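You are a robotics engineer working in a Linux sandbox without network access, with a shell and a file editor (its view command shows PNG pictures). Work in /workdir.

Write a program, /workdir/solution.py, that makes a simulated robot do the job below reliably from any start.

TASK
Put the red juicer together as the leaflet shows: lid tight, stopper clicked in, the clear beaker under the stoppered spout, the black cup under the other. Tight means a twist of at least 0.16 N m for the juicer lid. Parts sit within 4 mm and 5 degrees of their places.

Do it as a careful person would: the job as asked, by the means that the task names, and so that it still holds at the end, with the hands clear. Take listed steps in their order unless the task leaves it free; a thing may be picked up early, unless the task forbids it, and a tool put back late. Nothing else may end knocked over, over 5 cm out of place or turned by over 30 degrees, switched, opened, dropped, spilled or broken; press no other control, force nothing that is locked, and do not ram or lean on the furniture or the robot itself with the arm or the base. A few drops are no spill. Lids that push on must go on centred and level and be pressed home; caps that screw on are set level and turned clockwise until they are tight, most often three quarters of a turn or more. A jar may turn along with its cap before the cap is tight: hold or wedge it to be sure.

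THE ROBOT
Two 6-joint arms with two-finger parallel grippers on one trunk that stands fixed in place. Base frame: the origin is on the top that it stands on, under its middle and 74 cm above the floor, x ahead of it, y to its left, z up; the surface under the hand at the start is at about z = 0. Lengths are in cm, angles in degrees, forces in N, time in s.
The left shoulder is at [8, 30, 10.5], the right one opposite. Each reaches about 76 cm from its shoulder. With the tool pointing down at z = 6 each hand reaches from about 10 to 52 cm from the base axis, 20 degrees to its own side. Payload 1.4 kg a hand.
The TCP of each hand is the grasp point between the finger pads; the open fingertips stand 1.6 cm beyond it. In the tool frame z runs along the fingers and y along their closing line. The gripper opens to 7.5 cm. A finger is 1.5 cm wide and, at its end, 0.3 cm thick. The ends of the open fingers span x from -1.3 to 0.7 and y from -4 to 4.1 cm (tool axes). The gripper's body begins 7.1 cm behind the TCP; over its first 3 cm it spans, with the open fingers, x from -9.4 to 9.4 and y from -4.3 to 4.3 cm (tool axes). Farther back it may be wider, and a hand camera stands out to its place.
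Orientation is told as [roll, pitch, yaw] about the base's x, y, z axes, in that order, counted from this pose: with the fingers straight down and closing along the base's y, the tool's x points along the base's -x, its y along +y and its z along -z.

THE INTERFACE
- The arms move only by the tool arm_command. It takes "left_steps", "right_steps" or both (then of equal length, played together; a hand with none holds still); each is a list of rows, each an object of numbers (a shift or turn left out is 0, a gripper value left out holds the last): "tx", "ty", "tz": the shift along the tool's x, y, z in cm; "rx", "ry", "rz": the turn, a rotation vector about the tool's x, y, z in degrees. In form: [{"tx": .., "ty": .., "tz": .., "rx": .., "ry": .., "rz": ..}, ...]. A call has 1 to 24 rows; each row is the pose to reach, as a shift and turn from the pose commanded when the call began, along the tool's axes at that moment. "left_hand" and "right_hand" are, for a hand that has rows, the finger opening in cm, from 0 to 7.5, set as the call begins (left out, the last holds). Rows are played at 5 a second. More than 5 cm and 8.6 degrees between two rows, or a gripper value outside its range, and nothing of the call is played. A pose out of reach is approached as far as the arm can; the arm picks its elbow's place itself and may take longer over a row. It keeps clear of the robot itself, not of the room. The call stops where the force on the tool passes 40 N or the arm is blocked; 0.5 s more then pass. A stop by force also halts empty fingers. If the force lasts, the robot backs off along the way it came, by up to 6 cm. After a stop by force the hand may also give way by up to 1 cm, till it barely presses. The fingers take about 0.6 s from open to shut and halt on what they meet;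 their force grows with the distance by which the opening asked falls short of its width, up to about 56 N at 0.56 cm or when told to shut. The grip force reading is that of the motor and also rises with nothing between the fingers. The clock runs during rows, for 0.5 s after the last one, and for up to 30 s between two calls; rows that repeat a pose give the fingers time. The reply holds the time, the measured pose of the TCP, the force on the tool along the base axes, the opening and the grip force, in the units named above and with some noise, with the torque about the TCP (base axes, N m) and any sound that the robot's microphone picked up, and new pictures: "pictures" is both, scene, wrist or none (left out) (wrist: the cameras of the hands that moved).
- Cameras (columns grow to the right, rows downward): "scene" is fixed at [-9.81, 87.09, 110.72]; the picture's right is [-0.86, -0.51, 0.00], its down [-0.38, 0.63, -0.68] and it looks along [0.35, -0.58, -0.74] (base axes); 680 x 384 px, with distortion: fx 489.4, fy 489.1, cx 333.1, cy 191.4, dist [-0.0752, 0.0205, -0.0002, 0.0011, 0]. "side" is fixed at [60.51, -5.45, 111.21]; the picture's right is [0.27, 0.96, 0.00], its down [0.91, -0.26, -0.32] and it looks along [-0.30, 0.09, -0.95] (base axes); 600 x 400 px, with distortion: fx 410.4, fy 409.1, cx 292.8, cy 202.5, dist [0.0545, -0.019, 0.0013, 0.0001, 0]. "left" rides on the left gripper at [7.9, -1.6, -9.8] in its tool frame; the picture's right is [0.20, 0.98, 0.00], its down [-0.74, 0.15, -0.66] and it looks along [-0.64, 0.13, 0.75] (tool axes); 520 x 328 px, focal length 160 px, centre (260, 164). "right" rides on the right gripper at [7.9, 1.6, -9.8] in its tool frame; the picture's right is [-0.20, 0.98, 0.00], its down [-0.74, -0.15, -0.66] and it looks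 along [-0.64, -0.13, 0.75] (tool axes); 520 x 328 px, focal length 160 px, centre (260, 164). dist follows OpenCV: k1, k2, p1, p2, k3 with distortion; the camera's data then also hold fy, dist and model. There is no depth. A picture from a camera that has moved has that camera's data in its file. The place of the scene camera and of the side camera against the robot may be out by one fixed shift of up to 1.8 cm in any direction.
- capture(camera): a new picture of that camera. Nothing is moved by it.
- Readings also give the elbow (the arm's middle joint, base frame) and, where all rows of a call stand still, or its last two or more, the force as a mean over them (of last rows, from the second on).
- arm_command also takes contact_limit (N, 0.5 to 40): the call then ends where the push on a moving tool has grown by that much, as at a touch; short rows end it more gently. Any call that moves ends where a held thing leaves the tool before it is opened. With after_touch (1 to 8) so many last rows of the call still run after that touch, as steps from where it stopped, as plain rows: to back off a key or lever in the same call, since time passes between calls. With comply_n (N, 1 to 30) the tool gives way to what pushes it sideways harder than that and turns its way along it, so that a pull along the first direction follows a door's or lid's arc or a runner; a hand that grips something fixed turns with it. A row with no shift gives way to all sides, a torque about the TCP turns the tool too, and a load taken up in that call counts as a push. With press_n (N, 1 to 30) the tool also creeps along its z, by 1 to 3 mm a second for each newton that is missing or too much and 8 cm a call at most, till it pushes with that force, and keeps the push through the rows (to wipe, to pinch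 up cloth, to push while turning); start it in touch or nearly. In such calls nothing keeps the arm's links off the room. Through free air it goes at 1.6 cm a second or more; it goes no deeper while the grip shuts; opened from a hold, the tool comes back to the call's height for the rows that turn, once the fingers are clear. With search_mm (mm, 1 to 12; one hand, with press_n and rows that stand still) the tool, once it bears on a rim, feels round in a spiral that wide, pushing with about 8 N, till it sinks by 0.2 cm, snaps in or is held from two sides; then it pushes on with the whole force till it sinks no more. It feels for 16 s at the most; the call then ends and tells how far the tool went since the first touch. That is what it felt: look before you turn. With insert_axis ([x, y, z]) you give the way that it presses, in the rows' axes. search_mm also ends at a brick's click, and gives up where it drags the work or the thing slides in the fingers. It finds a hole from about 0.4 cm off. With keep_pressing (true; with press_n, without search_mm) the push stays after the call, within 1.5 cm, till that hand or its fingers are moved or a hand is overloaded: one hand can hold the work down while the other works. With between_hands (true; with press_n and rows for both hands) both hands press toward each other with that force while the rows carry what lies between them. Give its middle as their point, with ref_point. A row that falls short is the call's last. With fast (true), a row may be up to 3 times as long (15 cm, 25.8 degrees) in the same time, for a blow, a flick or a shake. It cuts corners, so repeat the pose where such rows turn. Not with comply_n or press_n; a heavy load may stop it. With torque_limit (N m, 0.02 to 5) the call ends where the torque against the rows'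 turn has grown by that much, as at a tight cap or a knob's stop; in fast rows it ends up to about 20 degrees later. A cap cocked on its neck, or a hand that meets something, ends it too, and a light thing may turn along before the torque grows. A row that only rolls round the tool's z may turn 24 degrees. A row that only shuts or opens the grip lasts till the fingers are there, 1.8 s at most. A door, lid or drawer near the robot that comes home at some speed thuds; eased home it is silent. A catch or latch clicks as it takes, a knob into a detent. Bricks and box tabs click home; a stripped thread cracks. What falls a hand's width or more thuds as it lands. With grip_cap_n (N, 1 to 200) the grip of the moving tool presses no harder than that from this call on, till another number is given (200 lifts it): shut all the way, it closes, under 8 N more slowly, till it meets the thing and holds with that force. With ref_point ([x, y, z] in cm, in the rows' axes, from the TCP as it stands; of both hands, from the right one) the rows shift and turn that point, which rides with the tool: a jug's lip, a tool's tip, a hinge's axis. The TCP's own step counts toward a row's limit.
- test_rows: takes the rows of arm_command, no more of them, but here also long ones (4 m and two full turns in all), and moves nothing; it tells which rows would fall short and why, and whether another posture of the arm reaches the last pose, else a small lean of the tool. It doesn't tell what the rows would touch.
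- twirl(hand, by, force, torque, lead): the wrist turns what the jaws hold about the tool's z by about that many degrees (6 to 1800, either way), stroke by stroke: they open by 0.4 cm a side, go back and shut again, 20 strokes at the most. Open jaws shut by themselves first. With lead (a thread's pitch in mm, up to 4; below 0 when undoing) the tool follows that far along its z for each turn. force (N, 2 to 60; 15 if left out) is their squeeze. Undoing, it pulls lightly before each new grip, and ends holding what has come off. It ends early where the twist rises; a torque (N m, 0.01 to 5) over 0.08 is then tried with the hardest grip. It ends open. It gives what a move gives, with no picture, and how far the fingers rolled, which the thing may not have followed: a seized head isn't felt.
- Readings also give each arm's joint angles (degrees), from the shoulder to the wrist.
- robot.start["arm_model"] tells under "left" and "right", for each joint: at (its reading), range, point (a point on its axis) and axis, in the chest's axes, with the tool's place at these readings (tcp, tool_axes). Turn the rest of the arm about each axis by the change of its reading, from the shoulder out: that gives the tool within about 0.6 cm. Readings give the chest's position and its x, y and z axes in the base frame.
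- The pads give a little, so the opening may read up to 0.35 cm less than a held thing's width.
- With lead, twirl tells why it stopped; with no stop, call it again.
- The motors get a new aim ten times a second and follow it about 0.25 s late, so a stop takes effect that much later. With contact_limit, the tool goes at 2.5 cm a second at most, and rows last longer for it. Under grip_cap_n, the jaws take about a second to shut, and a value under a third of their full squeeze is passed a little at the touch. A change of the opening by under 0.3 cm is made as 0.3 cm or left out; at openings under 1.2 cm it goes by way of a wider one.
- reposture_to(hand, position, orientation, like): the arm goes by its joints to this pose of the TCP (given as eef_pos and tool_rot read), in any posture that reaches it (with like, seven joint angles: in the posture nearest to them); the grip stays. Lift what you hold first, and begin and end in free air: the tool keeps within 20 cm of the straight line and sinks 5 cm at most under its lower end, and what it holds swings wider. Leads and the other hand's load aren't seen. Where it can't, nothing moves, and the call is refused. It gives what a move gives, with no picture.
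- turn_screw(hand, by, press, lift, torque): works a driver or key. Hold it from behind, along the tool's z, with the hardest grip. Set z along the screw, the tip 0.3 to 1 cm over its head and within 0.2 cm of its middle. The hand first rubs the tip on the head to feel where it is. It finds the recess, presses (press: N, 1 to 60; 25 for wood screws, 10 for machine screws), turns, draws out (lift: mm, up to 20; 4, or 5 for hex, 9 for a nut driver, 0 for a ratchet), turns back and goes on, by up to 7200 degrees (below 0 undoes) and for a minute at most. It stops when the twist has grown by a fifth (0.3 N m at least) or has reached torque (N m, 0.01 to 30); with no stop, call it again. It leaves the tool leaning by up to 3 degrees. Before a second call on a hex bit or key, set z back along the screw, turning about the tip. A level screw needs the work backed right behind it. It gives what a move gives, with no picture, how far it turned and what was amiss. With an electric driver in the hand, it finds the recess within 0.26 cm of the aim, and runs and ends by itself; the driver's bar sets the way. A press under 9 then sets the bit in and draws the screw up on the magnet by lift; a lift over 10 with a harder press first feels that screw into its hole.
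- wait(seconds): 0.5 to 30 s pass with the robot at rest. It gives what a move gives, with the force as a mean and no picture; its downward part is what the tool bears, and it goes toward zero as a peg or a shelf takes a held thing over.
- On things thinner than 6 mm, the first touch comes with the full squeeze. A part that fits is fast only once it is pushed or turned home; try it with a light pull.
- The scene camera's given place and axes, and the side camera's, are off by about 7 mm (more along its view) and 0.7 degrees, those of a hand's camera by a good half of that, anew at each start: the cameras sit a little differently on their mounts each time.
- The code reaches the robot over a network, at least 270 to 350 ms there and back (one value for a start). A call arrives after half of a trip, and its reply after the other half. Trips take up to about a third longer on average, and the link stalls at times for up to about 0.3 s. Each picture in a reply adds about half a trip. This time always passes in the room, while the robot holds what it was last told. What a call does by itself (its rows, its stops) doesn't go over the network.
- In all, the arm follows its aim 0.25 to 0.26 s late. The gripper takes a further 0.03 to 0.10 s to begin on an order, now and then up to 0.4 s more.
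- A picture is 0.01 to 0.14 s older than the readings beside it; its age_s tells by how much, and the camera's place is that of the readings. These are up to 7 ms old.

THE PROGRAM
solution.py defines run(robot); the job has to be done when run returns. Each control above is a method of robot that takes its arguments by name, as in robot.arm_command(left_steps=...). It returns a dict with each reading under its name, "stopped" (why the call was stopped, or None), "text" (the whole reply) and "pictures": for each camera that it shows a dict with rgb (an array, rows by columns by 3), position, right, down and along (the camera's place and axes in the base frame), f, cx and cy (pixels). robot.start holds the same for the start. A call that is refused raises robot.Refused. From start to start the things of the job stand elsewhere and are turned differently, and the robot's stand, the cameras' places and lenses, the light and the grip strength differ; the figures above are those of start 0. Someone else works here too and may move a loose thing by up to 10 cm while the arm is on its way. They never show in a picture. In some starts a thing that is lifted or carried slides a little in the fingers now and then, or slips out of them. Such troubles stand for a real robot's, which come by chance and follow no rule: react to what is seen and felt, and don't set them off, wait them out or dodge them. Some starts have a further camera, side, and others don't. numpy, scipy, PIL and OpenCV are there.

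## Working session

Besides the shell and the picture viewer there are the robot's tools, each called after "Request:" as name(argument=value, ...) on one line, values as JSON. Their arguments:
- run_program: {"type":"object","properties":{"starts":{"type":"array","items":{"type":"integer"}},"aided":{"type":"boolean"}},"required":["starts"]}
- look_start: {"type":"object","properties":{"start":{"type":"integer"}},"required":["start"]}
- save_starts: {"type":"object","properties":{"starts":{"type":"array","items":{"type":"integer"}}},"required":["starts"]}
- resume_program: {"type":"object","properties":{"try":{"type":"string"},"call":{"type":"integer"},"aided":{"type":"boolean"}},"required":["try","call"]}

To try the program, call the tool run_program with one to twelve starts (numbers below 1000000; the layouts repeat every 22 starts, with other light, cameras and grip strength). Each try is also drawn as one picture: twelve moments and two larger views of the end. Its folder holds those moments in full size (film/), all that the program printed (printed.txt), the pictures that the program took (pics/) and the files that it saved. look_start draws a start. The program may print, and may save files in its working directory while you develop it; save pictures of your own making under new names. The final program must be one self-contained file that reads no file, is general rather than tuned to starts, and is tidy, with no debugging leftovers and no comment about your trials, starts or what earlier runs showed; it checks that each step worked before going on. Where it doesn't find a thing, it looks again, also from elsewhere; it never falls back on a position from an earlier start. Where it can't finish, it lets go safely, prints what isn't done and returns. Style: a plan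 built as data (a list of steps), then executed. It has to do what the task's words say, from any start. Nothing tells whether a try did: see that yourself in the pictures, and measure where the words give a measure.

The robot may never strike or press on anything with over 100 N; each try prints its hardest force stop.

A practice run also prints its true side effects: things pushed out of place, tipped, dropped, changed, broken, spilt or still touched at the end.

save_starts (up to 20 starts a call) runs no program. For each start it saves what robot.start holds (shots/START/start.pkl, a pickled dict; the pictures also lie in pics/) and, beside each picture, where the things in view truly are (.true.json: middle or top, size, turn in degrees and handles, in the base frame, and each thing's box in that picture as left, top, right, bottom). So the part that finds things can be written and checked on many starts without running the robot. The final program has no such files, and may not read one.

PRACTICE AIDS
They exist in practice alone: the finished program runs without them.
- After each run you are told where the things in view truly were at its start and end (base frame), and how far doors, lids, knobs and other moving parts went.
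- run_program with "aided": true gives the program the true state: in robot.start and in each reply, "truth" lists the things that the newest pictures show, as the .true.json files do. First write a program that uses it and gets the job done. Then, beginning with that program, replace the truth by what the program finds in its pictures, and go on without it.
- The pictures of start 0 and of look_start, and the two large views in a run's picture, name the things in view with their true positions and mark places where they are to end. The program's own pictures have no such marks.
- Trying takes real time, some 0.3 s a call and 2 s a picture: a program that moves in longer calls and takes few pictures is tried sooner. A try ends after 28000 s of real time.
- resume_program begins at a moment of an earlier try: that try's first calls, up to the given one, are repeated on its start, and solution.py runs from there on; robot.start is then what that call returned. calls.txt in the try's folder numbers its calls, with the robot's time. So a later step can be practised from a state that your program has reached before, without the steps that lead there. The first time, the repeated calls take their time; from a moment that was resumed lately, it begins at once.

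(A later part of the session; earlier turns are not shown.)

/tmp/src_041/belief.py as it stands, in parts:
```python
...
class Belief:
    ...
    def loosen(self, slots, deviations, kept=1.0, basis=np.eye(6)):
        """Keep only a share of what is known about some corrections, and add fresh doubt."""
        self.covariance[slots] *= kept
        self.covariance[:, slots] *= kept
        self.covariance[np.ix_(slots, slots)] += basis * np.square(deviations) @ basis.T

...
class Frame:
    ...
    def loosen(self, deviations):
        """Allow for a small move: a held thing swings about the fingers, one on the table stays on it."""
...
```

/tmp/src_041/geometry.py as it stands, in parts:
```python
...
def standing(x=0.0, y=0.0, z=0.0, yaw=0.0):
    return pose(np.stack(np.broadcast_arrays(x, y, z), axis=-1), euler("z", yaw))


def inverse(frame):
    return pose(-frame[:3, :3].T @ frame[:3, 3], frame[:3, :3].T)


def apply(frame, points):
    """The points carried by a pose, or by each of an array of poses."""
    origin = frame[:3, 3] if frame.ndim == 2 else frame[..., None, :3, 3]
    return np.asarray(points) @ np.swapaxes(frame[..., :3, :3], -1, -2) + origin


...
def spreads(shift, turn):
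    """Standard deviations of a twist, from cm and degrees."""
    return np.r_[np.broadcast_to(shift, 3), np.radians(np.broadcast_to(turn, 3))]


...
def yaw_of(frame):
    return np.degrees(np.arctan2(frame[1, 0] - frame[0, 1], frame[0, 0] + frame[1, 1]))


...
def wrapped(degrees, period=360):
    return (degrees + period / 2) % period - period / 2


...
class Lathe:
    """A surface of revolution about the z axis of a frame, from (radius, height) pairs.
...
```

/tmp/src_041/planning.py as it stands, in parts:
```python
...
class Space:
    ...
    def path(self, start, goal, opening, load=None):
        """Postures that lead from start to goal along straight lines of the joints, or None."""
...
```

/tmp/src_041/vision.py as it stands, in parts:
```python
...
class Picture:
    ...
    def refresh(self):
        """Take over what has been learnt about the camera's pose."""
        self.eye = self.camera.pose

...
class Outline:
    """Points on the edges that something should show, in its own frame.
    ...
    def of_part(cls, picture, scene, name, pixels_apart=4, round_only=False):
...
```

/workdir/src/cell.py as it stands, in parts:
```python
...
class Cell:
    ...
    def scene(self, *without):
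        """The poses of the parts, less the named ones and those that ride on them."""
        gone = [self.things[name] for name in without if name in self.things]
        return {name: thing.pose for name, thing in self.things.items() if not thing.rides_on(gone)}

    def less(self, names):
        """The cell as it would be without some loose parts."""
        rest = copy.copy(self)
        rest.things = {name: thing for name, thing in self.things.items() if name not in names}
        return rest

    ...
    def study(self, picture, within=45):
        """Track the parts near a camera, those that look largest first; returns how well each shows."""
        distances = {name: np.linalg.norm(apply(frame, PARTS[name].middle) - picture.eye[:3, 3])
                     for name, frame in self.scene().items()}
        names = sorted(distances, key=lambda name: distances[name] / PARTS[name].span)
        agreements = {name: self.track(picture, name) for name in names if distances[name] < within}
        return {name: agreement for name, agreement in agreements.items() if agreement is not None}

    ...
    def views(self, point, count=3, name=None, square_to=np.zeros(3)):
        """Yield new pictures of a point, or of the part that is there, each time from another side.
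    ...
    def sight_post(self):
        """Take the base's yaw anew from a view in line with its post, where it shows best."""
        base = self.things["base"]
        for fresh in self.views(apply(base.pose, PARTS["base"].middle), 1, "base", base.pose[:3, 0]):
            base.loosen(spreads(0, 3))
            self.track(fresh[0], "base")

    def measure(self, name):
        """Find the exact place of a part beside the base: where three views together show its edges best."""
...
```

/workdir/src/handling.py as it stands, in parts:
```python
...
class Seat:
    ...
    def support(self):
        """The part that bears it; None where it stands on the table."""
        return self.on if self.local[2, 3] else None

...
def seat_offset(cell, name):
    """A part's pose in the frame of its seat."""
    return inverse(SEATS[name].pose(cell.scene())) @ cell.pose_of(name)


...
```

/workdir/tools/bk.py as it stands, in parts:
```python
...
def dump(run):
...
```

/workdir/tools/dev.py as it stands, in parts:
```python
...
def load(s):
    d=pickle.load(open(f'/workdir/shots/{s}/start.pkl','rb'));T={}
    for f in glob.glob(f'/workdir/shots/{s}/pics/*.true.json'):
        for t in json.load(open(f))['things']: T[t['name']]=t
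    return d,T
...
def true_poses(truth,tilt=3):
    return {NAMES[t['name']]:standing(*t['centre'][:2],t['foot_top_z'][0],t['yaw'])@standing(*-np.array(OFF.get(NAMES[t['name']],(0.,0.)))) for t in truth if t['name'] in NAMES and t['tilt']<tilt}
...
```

```bash
cd /workdir; wc -l tools/b?.py; cat tools/bm.py; cat tools/bv.py | head -60; ls runs/043_start124/pics | tail -8
```

```text
   62 tools/ba.py
   41 tools/bk.py
   22 tools/bm.py
   28 tools/bv.py
   35 tools/by.py
  188 total
"""cache the pictures of each logged measure() -> /tmp/bm_k.pkl"""
from by import *
import re;Cell.study=Cell.study.__wrapped__
k=int(sys.argv[1]);out=[]
for run in sorted(glob.glob('runs/02[679]_start*'))[k::2]:
    txt=open(run+'/dev.txt').read();M=[(int(a),b) for a,b in re.findall(r'  measured #(\d+) (...)',txt)]
    if not M: continue
    L=pickle.load(open(run+'/log.pkl','rb'));hc=[n for n,k_,kw,r in L if k_=='capture' and kw['camera'] in SIDES]
    groups={tuple([x for x in hc if x<=n][-3:]):{'bea':'beaker','cup':'cup'}[v] for n,v in M};pics=[]
    for n,c,p,T,h in shots(run,min(g[0] for g in groups)):
        g=next((g for g in groups if n in g),None)
        if not g: continue
        v=groups[g];P=true_poses(T.values(),99);B=c.pose_of('base')
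        if n==g[0]:
            pics=[];c.things['base'].loosen(spreads(.1,1))
            for w in('beaker','cup'): c.put(w,None,shifted(P[w],(B-P['base'])[:3,3]),spreads(.3,0))
        if h.opening>7.3: h.check_mount(p)
        p.camera=h.camera.frozen();c.less([v]).study(p,np.inf);pics.append(p)
        if n==g[-1]:
            for p in pics: p.refresh();p.camera=None;p.__dict__.pop('edge_distances',None);p.image=np.float16(p.image)
            B=c.pose_of('base');sc=c.scene();sc[v]=shifted(P[v],(B-P['base'])[:3,3]*(1,1,0));out.append((run[-11:],n,v,pics,sc,T['juicer base']['yaw']))
pickle.dump(out,open('/tmp/bm_%d.pkl'%k,'wb'));print(len(out),T['juice beaker'],T['pulp cup'])
from dev import *
from cell import *
import parts,vision
cv2.setNumThreads(1)
D=sum((pickle.load(open('/tmp/bm_%d.pkl'%k,'rb')) for k in(0,1)),[])
for d in D:
    for p in d[3]: p.image=np.float32(p.image)
def solve(pics,sc,v,support=None):
    f=sc[v];support=support or Outline.support
    for step,n in((.1,7),(.025,5)):
        shifts=step*np.mgrid[-n:n+1,-n:n+1,:1].reshape(3,-1).T;s=0
        for p in pics:
            o=Outline.of_part(p,{**sc,v:f},v,2);s+=support(o,p,f,shifts) if len(o.points) else 0
        f=f@pose(shifts[np.argmax(s)])
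    return f,np.max(s)
def test(v,tag,support=None,verbose=False):
    E=[];S=[];W=[]
    for run,n,w,pics,sc,yaw in D:
        if w!=v: continue
        f,s=solve(pics,sc,v,support);e=(f-sc[v])[:3,3];E.append((euler('z',-yaw)@e)[:2]);S.append(s)
        u=np.mean([unit((p.eye-f)[:2,3]) for p in pics],0);W.append(e[:2]@unit(u))
        if verbose: print(run,n,E[-1],'az',[int(wrapped(np.degrees(np.arctan2(*(p.eye-f)[1::-1,3]))-yaw)) for p in pics],'d',[int(np.linalg.norm((p.eye-f)[:3,3]-(0,0,5))) for p in pics])
    print(v,tag,'mean',np.mean(E,0).round(3),'sd',np.std(E,0).round(3),'rms %.3f max %.2f toward %.3f support %.1f'%(np.sqrt(np.square(E).sum(1).mean()),np.linalg.norm(E,axis=1).max(),np.mean(W),np.mean(S)),flush=True)
def beaker(*solids): PARTS['beaker'].solids=list(solids)
if __name__=='__main__':
    test('cup','as is');test('beaker','as is',verbose=True)
    for r0,r1,h in((2.95,3.49,10.5),(2.95,3.49,10.47),(2.92,3.44,10.55),(2.97,3.52,10.5)):
        beaker(Lathe(FROST,(0,0),(r0,0),(r1,h)));test('beaker',(r0,r1,h))
994_side.json
994_side.png
996_right.json
996_right.png
997_scene.json
997_scene.png
998_side.json
998_side.png
```

```bash
cd /workdir; cat tools/by.py; cat tools/dev.py; grep -n "beaker\|\"cup\"" -A2 src/parts.py
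```

```text
"""per-picture base yaw fits -> /tmp/by_k.pkl"""
from harness import *
from PIL import Image
def shots(run,first=0):
    """yield (call, cell, picture, truth, hand) for each capture, arm calibration from the last checkpoint"""
    L=pickle.load(open(run+'/log.pkl','rb'));cks=sorted(glob.glob(run+'/ck*.pkl'),key=lambda f:int(f.split('/ck')[-1][:-4]))
    c=pickle.load(open(cks[-1],'rb'));T={};pics=dict(zip([x[0] for x in L if x[1]=='capture'],sorted((f for f in glob.glob(run+'/pics/*.png') if '/000_' not in f),key=lambda f:int(os.path.basename(f).split('_')[0]))))
    for n,k,kw,r in L:
        for t in r.get('truth',[]) or []: T[t['name']]=t
        if k=='arm_command':
            for h in c.hands:
                if h.side+'_steps' in kw: h.tool.moved_to(read_pose(r,h.side));h.opening=r[h.side+'_grip_width']
        if k=='capture' and n>=first and kw['camera'] in (*SIDES,*c.cameras):
            f=pics[n];d=json.load(open(f[:-4]+'.json'));d['rgb']=np.array(Image.open(f).convert('RGB'));h=next((h for h in c.hands if h.side==kw['camera']),None)
            assert kw['camera'] in f
            if h: h.tool.moved_to(camera_pose(d)@inverse(h.mount))
            p=Picture(d,h.camera if h else c.cameras[kw['camera']])
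            if h: h.hide_from(p)
            c.hide_robot(p,h);yield n,c,p,T,h
if __name__=='__main__':
    k=int(sys.argv[1]);out=[]
    for run in sorted(glob.glob('runs/02[79]_start*'))[k::2]:
        first=int(re.search(r'STEP 11 .*?call (\d+)',open(run+'/dev.txt').read()+' STEP 11 call 9999')[1]) if (re:=__import__('re')) else 0
        for n,c,p,T,h in shots(run,first):
            P=true_poses(T.values(),99);B=c.things['base'].pose
            def f():
                for v in('beaker','cup'): c.put(v,None,B@inverse(P['base'])@P[v],np.zeros(6))
                c.things['base'].loosen(spreads(.3,4));p.refresh();sc=c.scene()
                for v in('beaker','cup'): sc[v]=B@inverse(P['base'])@P[v]
                a=c.track(p,'base')
                if a and a>.5:
                    e=apply(inverse(B),p.eye[:3,3]);out.append((run[-2:],n,h is not None,np.degrees(np.arctan2(e[1],e[0])),np.hypot(*e[:2]),e[2],a,wrapped(yaw_of(c.pose_of('base'))-T['juicer base']['yaw']),np.degrees(np.sqrt(c.things['base'].doubt()[5,5]))))
                return 0
            c.belief.tried(f)
    pickle.dump(out,open('/tmp/by_%d.pkl'%k,'wb'))
import sys; sys.path.insert(0,'/workdir/src')
import pickle,json,glob,os,time,cv2,numpy as np
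np.set_printoptions(precision=2,suppress=True,linewidth=170)
from geometry import *
NAMES={'juicer base':'base','juicer drum':'drum','wiper frame':'wiper','juicer strainer':'strainer','auger':'auger','hopper':'hopper','pusher':'pusher','juice beaker':'beaker','pulp cup':'cup','juicer lid':'lid','spout stopper':'stopper'}
OFF={'base':(0,1.43),'drum':(-.23,1.09)}
def load(s):
    d=pickle.load(open(f'/workdir/shots/{s}/start.pkl','rb'));T={}
    for f in glob.glob(f'/workdir/shots/{s}/pics/*.true.json'):
        for t in json.load(open(f))['things']: T[t['name']]=t
    return d,T
def save(name,rgb): cv2.imwrite('/workdir/view/'+name,cv2.cvtColor(np.ascontiguousarray(rgb),cv2.COLOR_RGB2BGR))
def true_poses(truth,tilt=3):
    return {NAMES[t['name']]:standing(*t['centre'][:2],t['foot_top_z'][0],t['yaw'])@standing(*-np.array(OFF.get(NAMES[t['name']],(0.,0.)))) for t in truth if t['name'] in NAMES and t['tilt']<tilt}
def true_clutter(truth):
    from parts import circle
    P=[[500,0,0]];D=None
    for t in truth:
        if 'bottle' in t['name']: P+=[np.r_[t['centre'][:2],z] for z in range(0,9,2)]
        if t['name']=='leaflet': D=t['centre'][1]
    if D is not None: P+=[(52.3+z*.5,D+y,z) for y in range(-20,21,2) for z in range(0,27,2)]
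    return np.array(P,float)
164:    "beaker": Part([
165-        Lathe(FROST, (0, 0), (2.95, 0), (3.49, 10.47))],
166-        Grip(3.36, 9.7, 0.2, 2.0, 1.2, 30, flare=2.8), Grip(0, 3.0, 6.2, 7.5, 1.1, 20)),
167:    "cup": Part([
168-        Lathe(BLACK, (0, 0), (2.95, 0), (3.49, 10.47), (3.3, 10.47))],
169-        Grip(3.36, 9.7, 0.2, 2.0, 1.2, 30, flare=2.8), Grip(0, 3.0, 6.2, 7.5, 1.1, 20)),
```

```bash
cd /workdir; cat > tools/rm.py <<'E'
"""replay logged measure() calls -> /tmp/rm_k.pkl"""
from harness import *
import harness,io,contextlib
from PIL import Image
Cell.study=Cell.study.__wrapped__
MEAS=Cell.measure.__wrapped__.__wrapped__
class Replay:
    def __init__(s,run,n):
        s.L=pickle.load(open(run+'/log.pkl','rb'));s.n=n;s.truth={}
        s.pics=dict(zip([x[0] for x in s.L if x[1]=='capture'],sorted((f for f in glob.glob(run+'/pics/*.png') if '/000_' not in f),key=lambda f:int(os.path.basename(f).split('_')[0]))))
    class Refused(Exception): pass
    def next(s,kind,kw):
        n,k,kw0,r=s.L[s.n];s.n+=1;assert n==s.n and k==kind,(n,k,kind);r=dict(r)
        for t in r.get('truth',[]) or []: s.truth[t['name']]=t
        if k=='capture':
            assert kw==kw0;f=s.pics[n];d=json.load(open(f[:-4]+'.json'));d['rgb']=np.array(Image.open(f).convert('RGB'));r['pictures']={kw['camera']:d}
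        return r
    def capture(s,**kw): return s.next('capture',kw)
    def arm_command(s,**kw): return s.next('arm_command',kw)
if __name__=='__main__':
    k=int(sys.argv[1]);out=[]
    for run in sorted(glob.glob('runs/043_start*'))[k::2]:
        for f in sorted(glob.glob(run+'/m*.pkl'),key=lambda f:int(f.split('/m')[-1][:-4])):
            c,name=pickle.load(open(f,'rb'));R=Replay(run,c.robot.n);c.robot=R;harness.C=c
            for h in c.hands: h.robot=R
            try:
                thing,base,pictures=c.things[name],c.things['base'],[];before=seat_offset(c,name)
                base.loosen(spreads(.1,1))
                for fresh in c.views(apply(thing.pose,PARTS[name].middle),5,name):
                    for p in fresh: c.less([name]).study(p,np.inf)
                    pictures.append(fresh[0])
                y0=yaw_of(base.pose);c.sight_post()
            except Exception as e: print('skip',f,repr(e));continue
            for p in pictures: p.refresh();p.camera=None;p.__dict__.pop('edge_distances',None);p.image=np.float16(p.image)
            out.append((f[-22:],name,pictures,c.scene(),true_poses(R.truth.values(),99),y0))
    pickle.dump(out,open('/tmp/rm_%d.pkl'%k,'wb'));print(len(out))
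E
(time tools/py tools/rm.py 0) > /tmp/rm0.txt 2>&1 & (time tools/py tools/rm.py 1) > /tmp/rm1.txt 2>&1; wait; tail -12 /tmp/rm0.txt /tmp/rm1.txt; nproc; free -g
```

```text
2
               total        used        free      shared  buff/cache   available
Mem:               3           0           2           0           1           3
Swap:              0           0           0tail: option used in invalid context -- 1
```

```bash
cat /tmp/rm0.txt /tmp/rm1.txt; ls -la /tmp/rm_*.pkl
```

```text
  escape #510 6
  escape #510 1
  escape #551 3
  escape #551 1
41

real	3m54.435s
user	3m48.494s
sys	0m2.203s
35

real	3m4.044s
user	2m58.192s
sys	0m2.336s
-rw-r--r-- 1 agent agent 244987433 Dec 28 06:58 /tmp/rm_0.pkl
-rw-r--r-- 1 agent agent 209135657 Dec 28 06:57 /tmp/rm_1.pkl
```

```bash
cd /workdir; cat > tools/rv.py <<'E'
from dev import *
from cell import *
import parts,vision
cv2.setNumThreads(1)
D=sum((pickle.load(open('/tmp/rm_%d.pkl'%k,'rb')) for k in(0,1)),[])
D.sort(key=lambda d:(d[0].split('start')[1][:3],int(d[0].split('/m')[1][:-4])))
def maps(pics,sc,v,f,step,n):
    shifts=step*np.mgrid[-n:n+1,-n:n+1,:1].reshape(3,-1).T;S=[]
    for p in pics:
        im=p.image;p.image=np.float32(im)
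        o=Outline.of_part(p,{**sc,v:f},v,2);S.append(o.support(p,f,shifts) if len(o.points) else 0*shifts[:,0]);p.image=im
    return shifts,np.array(S)
if __name__=='__main__':
    out=[]
    for tag,v,pics,sc,T,y0 in D:
        B=sc['base'];f=standing(*(B[:3,3]+(T[v]-T['base'])[:3,3])*(1,1,0),yaw_of(T['base']));f[2,3]=sc[v][2,3]
        if np.linalg.norm((f-sc[v])[:2,3])>1.5: print('far',tag);continue
        sh,S=maps(pics,sc,v,f,.04,15)
        out.append((tag,v,sh,S,wrapped(yaw_of(B)-yaw_of(T['base'])),wrapped(y0-yaw_of(T['base'])),[apply(inverse(f),p.eye[:3,3]) for p in pics],(inverse(T['base'])@T[v])[:2,3]-(-10.8 if v=='beaker' else 10.8,0)))
    pickle.dump(out,open('/tmp/rv.pkl','wb'))
    for tag,v,sh,S,y,y0,eyes,t in out:
        e=sh[S.sum(0).argmax()];print(tag[-14:],v[:3],'err',e[:2],'yaw %.1f (%.1f)'%(y,y0),'sup',S.max(1).round(),'az',[int(np.degrees(np.arctan2(q[1],q[0]))) for q in eyes])
E
time tools/py tools/rv.py | sed 's/  */ /g'
```

```text
far /043_start237/m703.pkl
rt124/m390.pkl bea err [0. 0.24] yaw -0.5 (-0.4) sup [26. 24. 24. 24. 26.] az [110, 152, 74, 131, 111]
rt124/m438.pkl bea err [-0.12 -0.08] yaw -0.5 (-0.4) sup [26. 24. 25. 24. 27.] az [110, 151, 75, 131, 111]
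rt124/m489.pkl bea err [-0.04 0.2 ] yaw -0.5 (-0.5) sup [25. 24. 25. 24. 25.] az [111, 151, 75, 131, 111]
rt124/m538.pkl bea err [0. 0.16] yaw -0.3 (-0.5) sup [26. 24. 24. 24. 27.] az [111, 151, 74, 131, 111]
rt124/m588.pkl bea err [0. 0.24] yaw -0.4 (-0.5) sup [26. 25. 24. 25. 26.] az [110, 151, 74, 130, 111]
rt124/m635.pkl bea err [0.04 0.12] yaw -0.3 (-0.5) sup [25. 24. 24. 24. 26.] az [111, 151, 75, 131, 111]
rt124/m684.pkl bea err [0. 0.08] yaw -0.3 (-0.5) sup [27. 28. 24. 25. 26.] az [110, 148, 75, 130, 111]
rt124/m731.pkl bea err [0. 0.2] yaw -0.3 (-0.5) sup [26. 24. 25. 24. 26.] az [110, 151, 74, 130, 110]
rt124/m783.pkl bea err [0.04 0.08] yaw -0.4 (-0.5) sup [26. 25. 25. 24. 26.] az [111, 151, 75, 131, 111]
rt124/m841.pkl cup err [ 0.08 -0.04] yaw -0.4 (-0.4) sup [26. 29. 26. 25. 25.] az [57, 110, 56, 57, 57]
rt124/m885.pkl cup err [ 0.08 -0.04] yaw -0.4 (-0.5) sup [25. 34. 29. 25. 24.] az [56, 109, 110, 57, 57]
rt124/m932.pkl cup err [ 0.12 -0.08] yaw -0.4 (-0.5) sup [28. 22. 24. 29. 28.] az [110, 16, 36, 111, 110]
rt131/m397.pkl bea err [-0.16 0.16] yaw -0.2 (0.1) sup [27. 28. 24. 27. 31.] az [113, 150, 76, 133, 93]
rt131/m445.pkl bea err [-0.12 0.12] yaw -0.2 (-0.0) sup [27. 27. 23. 27. 31.] az [113, 150, 77, 133, 93]
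rt131/m493.pkl bea err [-0.16 0.08] yaw -0.3 (-0.1) sup [27. 27. 23. 28. 31.] az [113, 150, 76, 134, 93]
rt131/m538.pkl bea err [-0.12 0.08] yaw -0.3 (-0.1) sup [28. 21. 28. 28. 32.] az [113, 53, 151, 133, 94]
rt131/m586.pkl bea err [-0.08 0.12] yaw -0.2 (-0.1) sup [27. 28. 15. 28. 31.] az [113, 150, 54, 134, 94]
rt131/m640.pkl cup err [-0.08 -0.12] yaw -0.2 (-0.0) sup [19. 38. 17. 30. 19.] az [59, 111, 8, 113, 58]
rt131/m687.pkl cup err [-0.04 -0.12] yaw -0.1 (-0.0) sup [18. 40. 21. 28. 19.] az [38, 111, 77, 113, 38]
rt131/m738.pkl cup err [-0.04 -0.04] yaw -0.1 (-0.1) sup [29. 17. 20. 23. 29.] az [114, 8, 39, 77, 114]
rt231/m405.pkl bea err [-0.08 0.08] yaw 0.2 (0.1) sup [24. 21. 23. 23. 25.] az [-68, -95, -68, -68, -67]
rt231/m453.pkl bea err [-0.08 -0.08] yaw 0.4 (0.3) sup [21. 20. 20. 21. 22.] az [-69, -95, -69, -69, -69]
rt231/m510.pkl bea err [ 0. -0.12] yaw 0.7 (5.2) sup [25. 20. 26. 25. 25.] az [-65, -91, -65, -65, -65]
rt231/m551.pkl bea err [-0.2 0.08] yaw 0.0 (-0.9) sup [24. 20. 20. 24. 24.] az [-65, -90, -62, -65, -65]
rt231/m595.pkl bea err [-0.2 0.08] yaw -0.2 (-0.7) sup [22. 19. 21. 21. 21.] az [-65, -89, -65, -64, -64]
rt231/m652.pkl cup err [ 0.04 -0.04] yaw 0.0 (-0.9) sup [23. 26. 28. 21. 22.] az [-24, -101, -45, -6, -25]
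rt231/m709.pkl cup err [ 0.04 -0.08] yaw 0.1 (-0.8) sup [23. 26. 30. 20. 28.] az [-25, -101, -46, -5, -46]
rt231/m762.pkl cup err [0.04 0. ] yaw -0.2 (-0.7) sup [23. 26. 27. 21. 29.] az [-24, -102, -44, -4, -45]
rt236/m421.pkl bea err [-0.08 0.04] yaw -0.1 (-0.2) sup [32. 29. 31. 27. 30.] az [116, 61, 153, 77, 137]
rt236/m468.pkl bea err [-0.08 0.08] yaw 0.0 (-0.3) sup [31. 27. 28. 30. 31.] az [117, 78, 153, 136, 97]
rt236/m512.pkl bea err [-0.08 0.04] yaw 0.0 (-0.3) sup [30. 28. 29. 30. 31.] az [117, 78, 153, 136, 97]
rt236/m559.pkl bea err [-0.04 0.08] yaw 0.1 (-0.3) sup [31. 27. 30. 30. 31.] az [116, 60, 152, 77, 136]
rt236/m641.pkl cup err [-0.04 0.04] yaw 0.2 (-0.2) sup [28. 27. 18. 23. 25.] az [77, 117, 14, 40, 97]
rt236/m688.pkl cup err [0. 0.] yaw 0.2 (-0.2) sup [26. 18. 27. 22. 26.] az [77, 15, 116, 40, 97]
rt236/m740.pkl cup err [0.04 0. ] yaw 0.1 (-0.2) sup [28. 17. 26. 23. 26.] az [77, 14, 116, 40, 97]
rt236/m792.pkl cup err [0.04 0.04] yaw 0.2 (-0.2) sup [27. 18. 26. 23. 26.] az [78, 15, 117, 40, 98]
rt237/m499.pkl bea err [-0.08 0.08] yaw -0.6 (0.1) sup [26. 27. 27. 27. 29.] az [108, 70, 146, 128, 89]
rt237/m545.pkl bea err [-0.04 0.08] yaw -0.6 (-0.1) sup [25. 26. 27. 28. 27.] az [108, 69, 145, 88, 128]
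rt237/m593.pkl bea err [-0.08 0.12] yaw -0.7 (-0.2) sup [26. 28. 28. 27. 28.] az [108, 70, 146, 128, 89]
rt237/m642.pkl bea err [-0.08 0.08] yaw -0.8 (-0.2) sup [26. 28. 27. 27. 28.] az [109, 71, 146, 128, 89]
rt237/m766.pkl cup err [0.04 0.04] yaw -0.7 (-0.3) sup [25. 18. 24. 32. 24.] az [70, 6, 31, 106, 50]
rt237/m811.pkl cup err [0.04 0. ] yaw -0.6 (-0.3) sup [24. 18. 32. 24. 29.] az [69, 6, 106, 32, 89]
rt237/m865.pkl cup err [ 0.08 -0.04] yaw -0.6 (-0.3) sup [28. 18. 25. 32. 24.] az [70, 4, 31, 107, 50]
rt237/m895.pkl cup err [ 0.08 -0.04] yaw -0.7 (-0.3) sup [27. 19. 24. 33. 25.] az [69, 5, 31, 106, 49]
rt237/m941.pkl cup err [ 0.04 -0.04] yaw -0.6 (-0.4) sup [24. 17. 24. 33. 29.] az [69, 4, 30, 106, 89]
rt241/m454.pkl bea err [-0.16 0. ] yaw 0.4 (1.1) sup [25. 22. 29. 26. 27.] az [132, 52, 92, 111, 111]
rt241/m505.pkl bea err [-0.12 0.04] yaw 0.4 (0.9) sup [25. 26. 28. 24. 28.] az [111, 149, 76, 132, 92]
rt241/m554.pkl bea err [-0.12 0.08] yaw 0.4 (0.8) sup [25. 27. 27. 25. 28.] az [111, 149, 76, 131, 91]
rt241/m604.pkl bea err [-0.08 0.04] yaw 0.4 (0.8) sup [25. 26. 28. 24. 29.] az [111, 149, 76, 132, 91]
rt241/m651.pkl bea err [-0.08 -0.04] yaw 0.3 (0.7) sup [24. 27. 28. 24. 29.] az [111, 149, 76, 131, 91]
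rt241/m700.pkl bea err [-0.08 0. ] yaw 0.3 (0.7) sup [27. 28. 28. 26. 30.] az [111, 52, 149, 131, 89]
rt241/m746.pkl bea err [-0.08 0. ] yaw 0.3 (0.6) sup [26. 25. 28. 25. 28.] az [111, 149, 76, 131, 89]
rt241/m798.pkl cup err [-0.04 -0.12] yaw 0.4 (0.8) sup [24. 37. 21. 27. 25.] az [58, 110, 7, 112, 38]
rt241/m844.pkl cup err [ 0. -0.04] yaw 0.4 (0.8) sup [24. 36. 21. 27. 25.] az [58, 110, 7, 111, 58]
rt241/m894.pkl cup err [-0.08 -0.08] yaw 0.5 (0.8) sup [24. 36. 21. 26. 25.] az [58, 110, 7, 112, 39]
rt242/m428.pkl bea err [-0.04 0. ] yaw -0.6 (-0.1) sup [33. 27. 29. 30. 34.] az [-129, -60, -80, -153, -150]
rt242/m474.pkl bea err [-0.08 -0.08] yaw -0.7 (-0.1) sup [32. 27. 27. 28. 32.] az [-130, -61, -79, -154, -130]
rt242/m518.pkl bea err [-0.04 -0.04] yaw -0.5 (-0.1) sup [31. 22. 26. 28. 32.] az [-131, -61, -79, -153, -129]
rt242/m568.pkl bea err [-0.04 0. ] yaw -0.5 (-0.2) sup [33. 27. 28. 29. 34.] az [-129, -60, -80, -153, -150]
rt242/m614.pkl bea err [-0.08 -0.08] yaw -0.6 (-0.2) sup [32. 26. 26. 29. 32.] az [-129, -60, -80, -153, -129]
rt242/m672.pkl cup err [ 0. -0.04] yaw -0.5 (-0.0) sup [25. 13. 27. 18. 26.] az [-78, -14, -117, -40, -99]
rt242/m722.pkl cup err [ 0. -0.08] yaw -0.4 (-0.1) sup [25. 19. 16. 25. 21.] az [-99, -41, -52, -79, -58]
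rt242/m771.pkl cup err [ 0. -0.08] yaw -0.6 (-0.0) sup [27. 20. 18. 27. 22.] az [-99, -41, -52, -80, -58]
rt242/m817.pkl cup err [ 0. -0.16] yaw -0.6 (-0.0) sup [26. 18. 17. 24. 21.] az [-99, -41, -51, -79, -58]
rt242/m847.pkl bea err [-0.08 -0.12] yaw -0.7 (-0.0) sup [29. 25. 27. 29. 32.] az [-131, -60, -80, -154, -129]
rt242/m890.pkl bea err [-0.04 -0.04] yaw -0.8 (-0.0) sup [31. 27. 29. 28. 32.] az [-131, -60, -80, -154, -130]
rt243/m397.pkl bea err [-0.04 0.04] yaw 0.4 (-0.2) sup [47. 29. 38. 43. 41.] az [-160, 87, 139, 179, 159]
rt243/m445.pkl bea err [-0.04 0.08] yaw 0.3 (-0.1) sup [44. 28. 39. 46. 40.] az [-159, 87, 140, -179, 162]
rt243/m491.pkl bea err [-0.04 0.04] yaw 0.4 (-0.1) sup [42. 28. 38. 42. 39.] az [-159, 87, 140, -179, 161]
rt243/m537.pkl bea err [0. 0.] yaw 0.2 (-0.1) sup [43. 28. 39. 44. 36.] az [179, 87, -139, -159, 141]
rt243/m587.pkl bea err [-0.08 0. ] yaw 0.2 (-0.1) sup [43. 26. 40. 44. 42.] az [-159, 88, 141, -179, -139]
rt243/m646.pkl cup err [0. 0.] yaw 0.3 (0.1) sup [28. 22. 28. 29. 29.] az [108, -136, 108, 108, 108]
rt243/m694.pkl cup err [0.04 0.04] yaw 0.3 (0.1) sup [29. 20. 30. 28. 28.] az [107, -136, 107, 107, 107]
rt243/m742.pkl cup err [0.04 0. ] yaw 0.4 (0.2) sup [29. 21. 27. 28. 29.] az [107, -135, 107, 108, 108]
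rt243/m790.pkl cup err [-0.04 0. ] yaw 0.3 (0.2) sup [29. 20. 29. 29. 29.] az [107, -136, 107, 108, 108]
real	0m8.611s
user	0m7.290s
sys	0m1.308s
```

```bash
cd /workdir; sed -n 1,110p src/parts.py; sed -n 1,209p src/vision.py
```

```text
from dataclasses import dataclass
from functools import cached_property
from scipy.spatial import cKDTree
from geometry import *
# --- cut ---

# ----------------------------------------------------------------------------------------
# The juicer's parts.  Each has its origin on its axis, at its foot.  On the base and the
# drum the post and its fork lie along +y, the juice spout along -x, the pulp spout along +x.
# ----------------------------------------------------------------------------------------


@dataclass(frozen=True)
class Paint:
    """Red, green and blue as shares of the table's brightness, and how widely they vary."""
    colour: tuple
    shading: float          # in the logarithm of the brightness
    tinge: float            # in each colour's share of the brightness
    opacity: float = 1.0


BLACK, BROWN = Paint((0.25, 0.25, 0.25), 0.7, 0.1), Paint((0.31, 0.26, 0.23), 0.6, 0.1)
RED, ORANGE = Paint((0.55, 0.19, 0.19), 0.45, 0.42), Paint((0.62, 0.44, 0.24), 0.4, 0.22)
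GREEN, STEEL = Paint((0.45, 0.7, 0.31), 0.45, 0.15), Paint((0.62, 0.64, 0.66), 0.6, 0.06)
MESH, TABLE = Paint((0.5, 0.46, 0.43), 0.35, 0.12), Paint((0.9, 0.9, 0.9), 0.25, 0.06)
SMOKE, HAZE = (Paint((0.69, 0.66, 0.635), 0.17, 0.028, opacity) for opacity in (0.14, 0.45))
FROST = Paint((0.8, 0.82, 0.81), 0.12, 0.022, 0.45)


@dataclass
class Grip:
    """A pinch across a knob (radius 0) or across the wall of a rim."""
    radius: float
    height: float
    width: float
    opening: float
    depth: float            # from the fingertips back to the pinched point
    force: float = 200.0
    flare: float = 0.0      # degrees by which the wall leans outward

    @property
    def point(self):
        """The pinched point, in the tool's axes."""
        return np.array([0.2, 0, FINGERTIP - self.depth])

    def poses(self, headings, tilt):
        """Tool poses in the part's frame; a rim is pinched on either side of the heading."""
        axes = euler("y", -tilt) @ TOOL_DOWN
        sides = (-self.radius, self.radius) if self.radius else (0.0,)
        pinches = [pose((0, side, self.height), euler("x", -np.sign(side) * self.flare) @ axes) for side in sides]
        return np.concatenate([standing(yaw=headings) @ pinch @ pose(-self.point) for pinch in pinches])


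# How a part rests on the table: on one of its ends, or, given as a number, lying toward that heading.
UPRIGHT, UPSIDE_DOWN = ON_END = "upright", "upside down"


class Part:
    """A shape to recognise and keep clear of; its look repeats every `period` degrees (0: round).

    It is carried by its grip, and by its waist where it has fallen over and the grip is out of reach.
    """

    def __init__(self, solids, grip=None, waist=None, period=0):
        self.solids, self.grip, self.waist, self.period = solids, grip, waist, period
        points = thinned(np.vstack([solid.surface(0.15) for solid in solids]), 0.2)
        self.tree = cKDTree(points, leafsize=48, compact_nodes=False, balanced_tree=False)
        self.skin = thinned(points, 1.4)
        self.height, self.radius = points[:, 2].max(), np.hypot(*points[:, :2].T).max()
        self.middle = UP * self.height / 2
        self.span = np.linalg.norm(points - self.middle, axis=1).max()

    @cached_property
    def lying(self):
        """Its pose when it lies on its side, with its middle over the origin and its top toward +x."""
        points = self.tree.data
        section = np.c_[np.hypot(*points[:, :2].T), points[:, 2]]
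        faces = ConvexHull(np.vstack([section, section * (-1, 1)])).equations
        across, along, offset = max(faces[faces[:, 0] > 0.6], key=lambda face: face @ (0, points[:, 2].mean(), 1))
        return pose((-across * self.height / 2, 0, -offset), euler("y", np.degrees(np.arctan2(across, -along))))

    def resting(self, attitude):
        """Its pose at rest over the table's origin."""
        if attitude in ON_END:
            return np.eye(4) if attitude == UPRIGHT else pose(self.height * UP, TOOL_DOWN)
        return standing(yaw=attitude) @ self.lying

    def at_rest(self, frame):
        """The pose of rest on the table that is nearest to a given pose."""
        if is_toppled(frame):
            attitude = UPSIDE_DOWN if tilt_of(frame) > 150 else np.degrees(np.arctan2(frame[1, 2], frame[0, 2]))
            return standing(*apply(frame, self.middle)[:2]) @ self.resting(attitude)
        return standing(*frame[:2, 3], 0, yaw_of(frame))


def ring(paint, inner, outer, bottom, top):
    return Lathe(paint, (inner, bottom), (outer, bottom), (outer, top), (inner, top), (inner, bottom))


def slab(paint, yaw, thickness, *section):
    """A plate that stands along a radius, from (radius, height) pairs."""
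    corners = [(radius, side * thickness / 2, height) for radius, height in section for side in (-1, 1)]
    return Hull(paint, corners @ euler("z", yaw).T)


FINGERTIP = 1.6
SOCKET = (-9.22, 0.0, 3.54)
PARTS = {
    "base": Part([
        rounded_prism(RED, 2.53, (5.95, 0), (6.15, 3), (6.15, 7), (5.89, 11.17)),
import cv2
from functools import cached_property
from belief import *
# --- cut ---

# ----------------------------------------------------------------------------------------
# Pictures, and fitting the parts' outlines to the edges in them.
# ----------------------------------------------------------------------------------------

EDGE_BIAS = 0.22                    # pixels by which an edge shows up on its dark side
DIRECTIONS = 16
MODEL_ERROR = np.diag(spreads(0.03, 0.15) ** 2)


def camera_pose(data):
    left, _, right = np.linalg.svd(np.transpose([data["right"], data["down"], data["along"]]))
    return pose(data["position"], left @ right)


class Picture:
    """An undistorted picture, scaled so that the table is white, and the frame it was taken from."""

    def __init__(self, data, camera):
        self.camera, self.eye = camera, camera.pose
        self.focal, self.centre = data["f"], np.array([data["cx"], data["cy"]]) - 0.5
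        image, self.size = data["rgb"].astype(np.float32), np.array(data["rgb"].shape[1::-1])
        if "dist" in data:
            lens, ideal = (np.array([[self.focal, 0, self.centre[0]], [0, fy, self.centre[1]], [0, 0, 1]])
                           for fy in (data["fy"], self.focal))
            maps = cv2.initUndistortRectifyMap(lens, np.array(data["dist"]), None, ideal, tuple(self.size), cv2.CV_32F)
            image = cv2.remap(image, *maps, cv2.INTER_CUBIC, borderMode=cv2.BORDER_REPLICATE)
        grey = image[np.ptp(image, axis=2) < 0.3 * image.max(2)]
        white = np.median(grey[grey.sum(1) >= np.percentile(grey.sum(1), 60)], axis=0)
        self.image = cv2.GaussianBlur(image / white, (0, 0), 0.7)
        self.hidden = np.pad(np.zeros(self.size[::-1] - 6, np.uint8), 3, constant_values=1)

    def refresh(self):
        """Take over what has been learnt about the camera's pose."""
        self.eye = self.camera.pose

    def slack(self):
        """By how many cm a place on the table may be off in this picture."""
        distance = self.eye[2, 3] / max(-self.eye[2, 2], 0.6)
        moves = adjoint(pose(-distance * UP))[:2]
        return np.sqrt(np.trace(moves @ self.camera.doubt() @ moves.T))

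    def project(self, points, frames=np.eye(4)):
        """Pixels and depths of points in the room, or in one or more frames."""
        local = apply(inverse(self.eye) @ frames, points)
        return local[..., :2] / np.maximum(local[..., 2:], 0.5) * self.focal + self.centre, local[..., 2]

    def rays(self, pixels):
        return unit(np.c_[(pixels - self.centre) / self.focal, np.ones(len(pixels))]) @ self.eye[:3, :3].T

    def indices(self, pixels):
        """The rows and columns of the nearest pixels."""
        columns, rows = (np.clip(pixels[..., k] + 0.5, 0, self.size[k] - 1).astype(int) for k in (0, 1))
        return rows, columns

    def covers(self, pixels):
        return self.hidden[self.indices(pixels)] == 0

    def shows(self, points):
        pixels, depths = self.project(points)
        return (depths > 2) & self.covers(pixels)

    def hide_hull(self, corners, border=9):
        outline = cv2.convexHull(self.project(corners)[0].round().astype(np.int32))
        cv2.fillConvexPoly(self.hidden, outline, 1)
        cv2.polylines(self.hidden, [outline], True, 1, border)

    def hide_spheres(self, spheres):
        corners = unit(np.array([(x, y, z) for x in (-1, 0, 1) for y in (-1, 0, 1) for z in (-1, 0, 1)]))
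        for sphere in spheres[self.project(spheres[:, :3])[1] > spheres[:, 3] + 2]:
            self.hide_hull(sphere[:3] + sphere[3] * corners)

    def without(self, scene):
        """The same picture with the parts of a scene hidden."""
        self.refresh()
        rest = copy.copy(self)
        rest.hidden, rest.edge_distances = self.hidden.copy(), self.edge_distances
        for name, frame in scene.items():
            if self.project(PARTS[name].skin, frame)[1].min() > 2:
                for solid in PARTS[name].solids:
                    rest.hide_hull(apply(frame, solid.corners), 3)
        return rest

    def gradient(self):
        """How fast the blue rises to the right and downward; every paint is darker in it than the table."""
        return [cv2.Sobel(self.image[..., 2], cv2.CV_32F, *order) / 8 for order in ((1, 0), (0, 1))]

    @cached_property
    def edge_distances(self):
        """Quarter pixels to the nearest strong and faint edge, for each direction of brightening."""
        across, down = self.gradient()
        slope, angle = np.hypot(across, down), np.arctan2(down, across)
        kinds = slope > 0.035, (slope > 0.013) & (cv2.dilate(slope, np.ones((3, 3))) < 0.08)
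        ways = [np.cos(angle - np.float32(2 * np.pi * k / DIRECTIONS)) > 0.9 for k in range(DIRECTIONS)]

        def quarters_to(edges):
            return cv2.convertScaleAbs(cv2.distanceTransform(np.uint8(~edges), cv2.DIST_L2, 3).clip(0, 63), alpha=4)

        return np.array([[quarters_to(kind & way) for way in ways] for kind in kinds])

    def off_edge(self, pixels, normals, faint):
        """How many pixels each expected edge lies from the nearest one of its kind and direction."""
        ways = np.round(np.arctan2(normals[..., 1], normals[..., 0]) * (DIRECTIONS / (2 * np.pi))).astype(int)
        return self.edge_distances[(np.int_(faint), ways, *self.indices(pixels))] * np.float32(0.25)

    def levels(self, pixels, normals, contrasts, steps):
        """The brightness at steps along the normals of expected edges, in units of their contrasts."""
        spots = np.float32(pixels[:, None] + steps[..., None] * normals[:, None]).transpose(2, 0, 1)
        colours = cv2.remap(self.image, *spots, cv2.INTER_CUBIC, borderMode=cv2.BORDER_REPLICATE)
        return np.einsum("nsc,nc->ns", colours, contrasts / (contrasts ** 2).sum(1, keepdims=True))

    def nearest_edges(self, pixels, normals, contrasts, reach):
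        """How far along its normal each expected edge lies, and how clearly it shows (0 to 1)."""
        steps = np.arange(-reach - 1, reach + 1.01, 0.5)
        levels = self.levels(pixels, normals, contrasts, steps)
        rise = (levels[:, 2:] - levels[:, :-2]) / 0.15
        before, at, after, steps = rise[:, :-2], rise[:, 1:-1], rise[:, 2:], steps[2:-2]
        merit = np.where((at > before) & (at >= after), np.clip(at, 0, 1) * np.exp(-1.4 * (steps / reach) ** 2), 0)
        best = np.arange(len(pixels)), merit.argmax(1)
        between = 0.25 * (before - after)[best] / np.minimum((before - 2 * at + after)[best], -1e-9)
        found = merit[best] > 0.05
        return np.where(found, steps[best[1]] + between + EDGE_BIAS, 0), found * np.clip(at[best], 0, 1) ** 2


def shade(scene, eye, rays):
    """The colours that the parts of a scene (poses by name) give along rays, before white."""
    reaches, paints = [np.full((len(rays), 1), 1e6)], [(1, 1, 1, 1)]
    for name, frame in scene.items():
        part, start, local = PARTS[name], apply(inverse(frame), eye), rays @ frame[:3, :3]
        near = np.linalg.norm(np.cross(local, part.middle - start), axis=1) < part.span + 0.1
        for solid in part.solids if near.any() else ():
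            hits = np.sort(solid.hits(start, local[near]), axis=1)[:, :1 if solid.paint.opacity == 1 else 4]
            reaches.append(np.full((len(rays), hits.shape[1]), np.inf))
            reaches[-1][near] = hits
            paints += [(*solid.paint.colour, solid.paint.opacity)] * hits.shape[1]
    layers = np.array(paints)[np.argsort(np.hstack(reaches), axis=1)[:, :12]]
    light = np.cumprod(np.c_[np.ones(len(rays)), 1 - layers[:, :-1, 3]], axis=1)
    return ((light * layers[..., 3])[..., None] * layers[..., :3]).sum(1)


class Outline:
    """Points on the edges that something should show, in its own frame.

    The tangents run so that the brighter side is on their right in the picture.
    """

    def __init__(self, points, tangents, contrasts):
        self.points, self.tangents, self.contrasts = points, tangents, contrasts
        self.weights = np.minimum(np.linalg.norm(contrasts, axis=1) / 0.4, 1)

    @classmethod
    def of_part(cls, picture, scene, name, pixels_apart=4, round_only=False):
        frame, eye = scene[name], picture.eye[:3, 3]
        start = apply(inverse(frame), eye)
        pixel = np.linalg.norm(start - PARTS[name].middle) / picture.focal
        outlines = [solid.outline(start, min(pixels_apart * pixel, 0.6)) for solid in PARTS[name].solids
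                    if solid.rough < 1.3 * pixel and (solid.round or not round_only)]
        points, tangents = map(np.vstack, zip(*outlines))
        shown = picture.shows(apply(frame, points))
        points, tangents = points[shown], tangents[shown]
        pixels, normals = cls(points, tangents, tangents).seen(picture, frame)
        left, right = np.split(shade(scene, eye, picture.rays(np.vstack([pixels - 0.03 * normals,
                                                                         pixels + 0.03 * normals]))), 2)
        signs = np.where((right - left).sum(1, keepdims=True) < 0, -1, 1)
        clear = np.linalg.norm(right - left, axis=1) > 0.05
        return cls(points[clear], (signs * tangents)[clear], (signs * (right - left))[clear])

    def seen(self, picture, frame):
        """The points' pixels, and the normals there."""
        pixels = picture.project(apply(frame, self.points))[0]
        ahead = picture.project(apply(frame, self.points + 0.01 * self.tangents))[0]
        return pixels, unit(ahead - pixels)[:, ::-1] * (-1, 1)

    def motion(self, picture, frame):
        """How each pixel moves with a twist of the frame: an array of 2 x 6 matrices."""
        relative = inverse(picture.eye) @ frame
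        local = apply(relative, self.points)
        slopes = relative[:2, :3] - (local[:, :2] / local[:, 2:])[..., None] * relative[2, :3]
        slopes *= picture.focal / local[:, 2, None, None]
        return np.concatenate([slopes, np.cross(self.points[:, None], slopes)], axis=2)

    def wander(self, picture, frame, prior):
        """By how many pixels the outline may be off."""
        motion = self.motion(picture, frame)
        return np.sqrt(np.einsum("nij,jk,nik->n", motion, prior, motion).mean())

    def search(self, picture, frame, prior):
        """The twist, within the prior, that lays the strong edges best onto those in the picture."""
        pixels, normals = self.seen(picture, frame)
        faint = self.contrasts[:, 2].max() < 0.3
        chosen = np.flatnonzero(faint | (self.contrasts[:, 2] > 0.3))
        if len(chosen) < 12:
            return np.zeros(6)
        chosen, root = chosen[::len(chosen) // 250 + 1], np.linalg.cholesky(prior)
        motion = (self.motion(picture, frame)[chosen] @ root).reshape(-1, 6).T
        random = np.random.default_rng(0)
        trials = random.normal(size=(2500, 6)) * random.uniform(0.3, 1.5, (2500, 1))
        for softness in (6, 5, 4, 3, 3, 2, 2, 1.5):
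            spots = pixels[chosen] + (trials @ motion).reshape(len(trials), -1, 2)
            merit = np.exp(-picture.off_edge(spots, normals[chosen], faint) / softness).mean(1)
            best = trials[np.argsort(0.003 * (trials ** 2).sum(1) - merit)[:30]]
            a, b, c = best[random.integers(0, 30, (3, 600))]
            trials = np.vstack([best, a + (b - c) / 2 + random.normal(size=a.shape) * 0.015 * softness])
        return root @ best[0]
```

```bash
cd /workdir; cat > tools/rw.py <<'E'
from rv import *
def test(v,tag,betas=(1e3,.5,.25)):
    E={b:[] for b in betas};P=[]
    for t,w,pics,sc,T,y0 in D:
        if w!=v: continue
        B=sc['base'];f=standing(*(B[:3,3]+(T[v]-T['base'])[:3,3])*(1,1,0),yaw_of(T['base']));f[2,3]=sc[v][2,3]
        if np.linalg.norm((f-sc[v])[:2,3])>1.5: continue
        sh,S=maps(pics,sc,v,f,.05,12);S=S.sum(0);P.append(S.max())
        for b in betas: w_=np.exp(b*(S-S.max()));E[b].append(w_@sh[:,:2]/w_.sum())
    for b in betas:
        e=np.array(E[b]);print(v,tag,'beta',b,'mean',e.mean(0).round(3),'sd %.3f %.3f'%tuple(e.std(0)),'max %.2f'%np.linalg.norm(e-e.mean(0),axis=1).max(),'sup %.0f'%np.mean(P),flush=True)
def beaker(*s): PARTS['beaker'].solids=list(s)
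if __name__=='__main__':
    test('cup','as is');test('beaker','as is')
    beaker(Lathe(FROST,(0,0),(2.95,0),(3.49,10.47),(3.3,10.47)));test('beaker','inner rim')
    for r0,r1,h in((2.95,3.42,10.47),(2.95,3.55,10.47),(2.88,3.49,10.47),(3.02,3.49,10.47),(2.95,3.49,10.55),(2.95,3.49,10.39)):
        beaker(Lathe(FROST,(0,0),(r0,0),(r1,h)));test('beaker',(r0,r1,h),(1e3,.25))
E
time tools/py tools/rw.py
```

```text
cup as is beta 1000.0 mean [ 0.02 -0.04] sd 0.051 0.049 max 0.13 sup 123
cup as is beta 0.5 mean [ 0.01 -0.04] sd 0.049 0.051 max 0.13 sup 123
cup as is beta 0.25 mean [ 0.01 -0.04] sd 0.049 0.051 max 0.13 sup 123
beaker as is beta 1000.0 mean [-0.07  0.05] sd 0.056 0.085 max 0.21 sup 134
beaker as is beta 0.5 mean [-0.07  0.04] sd 0.048 0.071 max 0.18 sup 134
beaker as is beta 0.25 mean [-0.07  0.03] sd 0.048 0.059 max 0.15 sup 134
beaker inner rim beta 1000.0 mean [-0.05  0.08] sd 0.056 0.083 max 0.19 sup 153
beaker inner rim beta 0.5 mean [-0.06  0.07] sd 0.052 0.082 max 0.20 sup 153
beaker inner rim beta 0.25 mean [-0.05  0.06] sd 0.054 0.071 max 0.19 sup 153
beaker (2.95, 3.42, 10.47) beta 1000.0 mean [-0.06  0.04] sd 0.064 0.088 max 0.19 sup 132
beaker (2.95, 3.42, 10.47) beta 0.25 mean [-0.06  0.03] sd 0.064 0.061 max 0.16 sup 132
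beaker (2.95, 3.55, 10.47) beta 1000.0 mean [-0.06  0.06] sd 0.055 0.082 max 0.21 sup 131
beaker (2.95, 3.55, 10.47) beta 0.25 mean [-0.06  0.04] sd 0.046 0.051 max 0.15 sup 131
beaker (2.88, 3.49, 10.47) beta 1000.0 mean [-0.09  0.03] sd 0.059 0.102 max 0.28 sup 132
beaker (2.88, 3.49, 10.47) beta 0.25 mean [-0.09  0.04] sd 0.052 0.070 max 0.20 sup 132
beaker (3.02, 3.49, 10.47) beta 1000.0 mean [-0.05  0.03] sd 0.054 0.075 max 0.24 sup 134
beaker (3.02, 3.49, 10.47) beta 0.25 mean [-0.06  0.03] sd 0.047 0.051 max 0.13 sup 134
beaker (2.95, 3.49, 10.55) beta 1000.0 mean [-0.07  0.05] sd 0.043 0.108 max 0.26 sup 134
beaker (2.95, 3.49, 10.55) beta 0.25 mean [-0.08  0.04] sd 0.043 0.076 max 0.22 sup 134
beaker (2.95, 3.49, 10.39) beta 1000.0 mean [-0.06  0.04] sd 0.067 0.077 max 0.25 sup 131
beaker (2.95, 3.49, 10.39) beta 0.25 mean [-0.05  0.02] sd 0.060 0.051 max 0.17 sup 131
real	0m26.207s
user	0m25.685s
sys	0m0.495s
```

```bash
cd /workdir; cat > tools/rw2.py <<'E'
from rw import *
for r0,r1,h in((3.02,3.53,10.43),(3.0,3.51,10.44),(3.06,3.53,10.43),(3.06,3.49,10.47),(3.02,3.55,10.47)):
    beaker(Lathe(FROST,(0,0),(r0,0),(r1,h)));test('beaker',(r0,r1,h),(.4,.25,.15))
E
time tools/py tools/rw2.py
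```

```text
beaker (3.02, 3.53, 10.43) beta 0.4 mean [-0.05  0.02] sd 0.048 0.053 max 0.15 sup 131
beaker (3.02, 3.53, 10.43) beta 0.25 mean [-0.05  0.02] sd 0.049 0.052 max 0.16 sup 131
beaker (3.02, 3.53, 10.43) beta 0.15 mean [-0.04  0.02] sd 0.053 0.054 max 0.16 sup 131
beaker (3.0, 3.51, 10.44) beta 0.4 mean [-0.05  0.03] sd 0.049 0.054 max 0.15 sup 133
beaker (3.0, 3.51, 10.44) beta 0.25 mean [-0.05  0.02] sd 0.050 0.050 max 0.14 sup 133
beaker (3.0, 3.51, 10.44) beta 0.15 mean [-0.05  0.02] sd 0.053 0.047 max 0.14 sup 133
beaker (3.06, 3.53, 10.43) beta 0.4 mean [-0.04  0.02] sd 0.049 0.060 max 0.17 sup 130
beaker (3.06, 3.53, 10.43) beta 0.25 mean [-0.04  0.01] sd 0.050 0.063 max 0.19 sup 130
beaker (3.06, 3.53, 10.43) beta 0.15 mean [-0.04  0.01] sd 0.053 0.069 max 0.19 sup 130
beaker (3.06, 3.49, 10.47) beta 0.4 mean [-0.05  0.02] sd 0.046 0.057 max 0.14 sup 132
beaker (3.06, 3.49, 10.47) beta 0.25 mean [-0.05  0.02] sd 0.048 0.057 max 0.15 sup 132
beaker (3.06, 3.49, 10.47) beta 0.15 mean [-0.04  0.02] sd 0.051 0.058 max 0.16 sup 132
beaker (3.02, 3.55, 10.47) beta 0.4 mean [-0.05  0.03] sd 0.047 0.052 max 0.14 sup 130
beaker (3.02, 3.55, 10.47) beta 0.25 mean [-0.05  0.02] sd 0.046 0.049 max 0.13 sup 130
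beaker (3.02, 3.55, 10.47) beta 0.15 mean [-0.05  0.02] sd 0.048 0.050 max 0.13 sup 130
real	0m15.524s
user	0m15.025s
sys	0m0.488s
```

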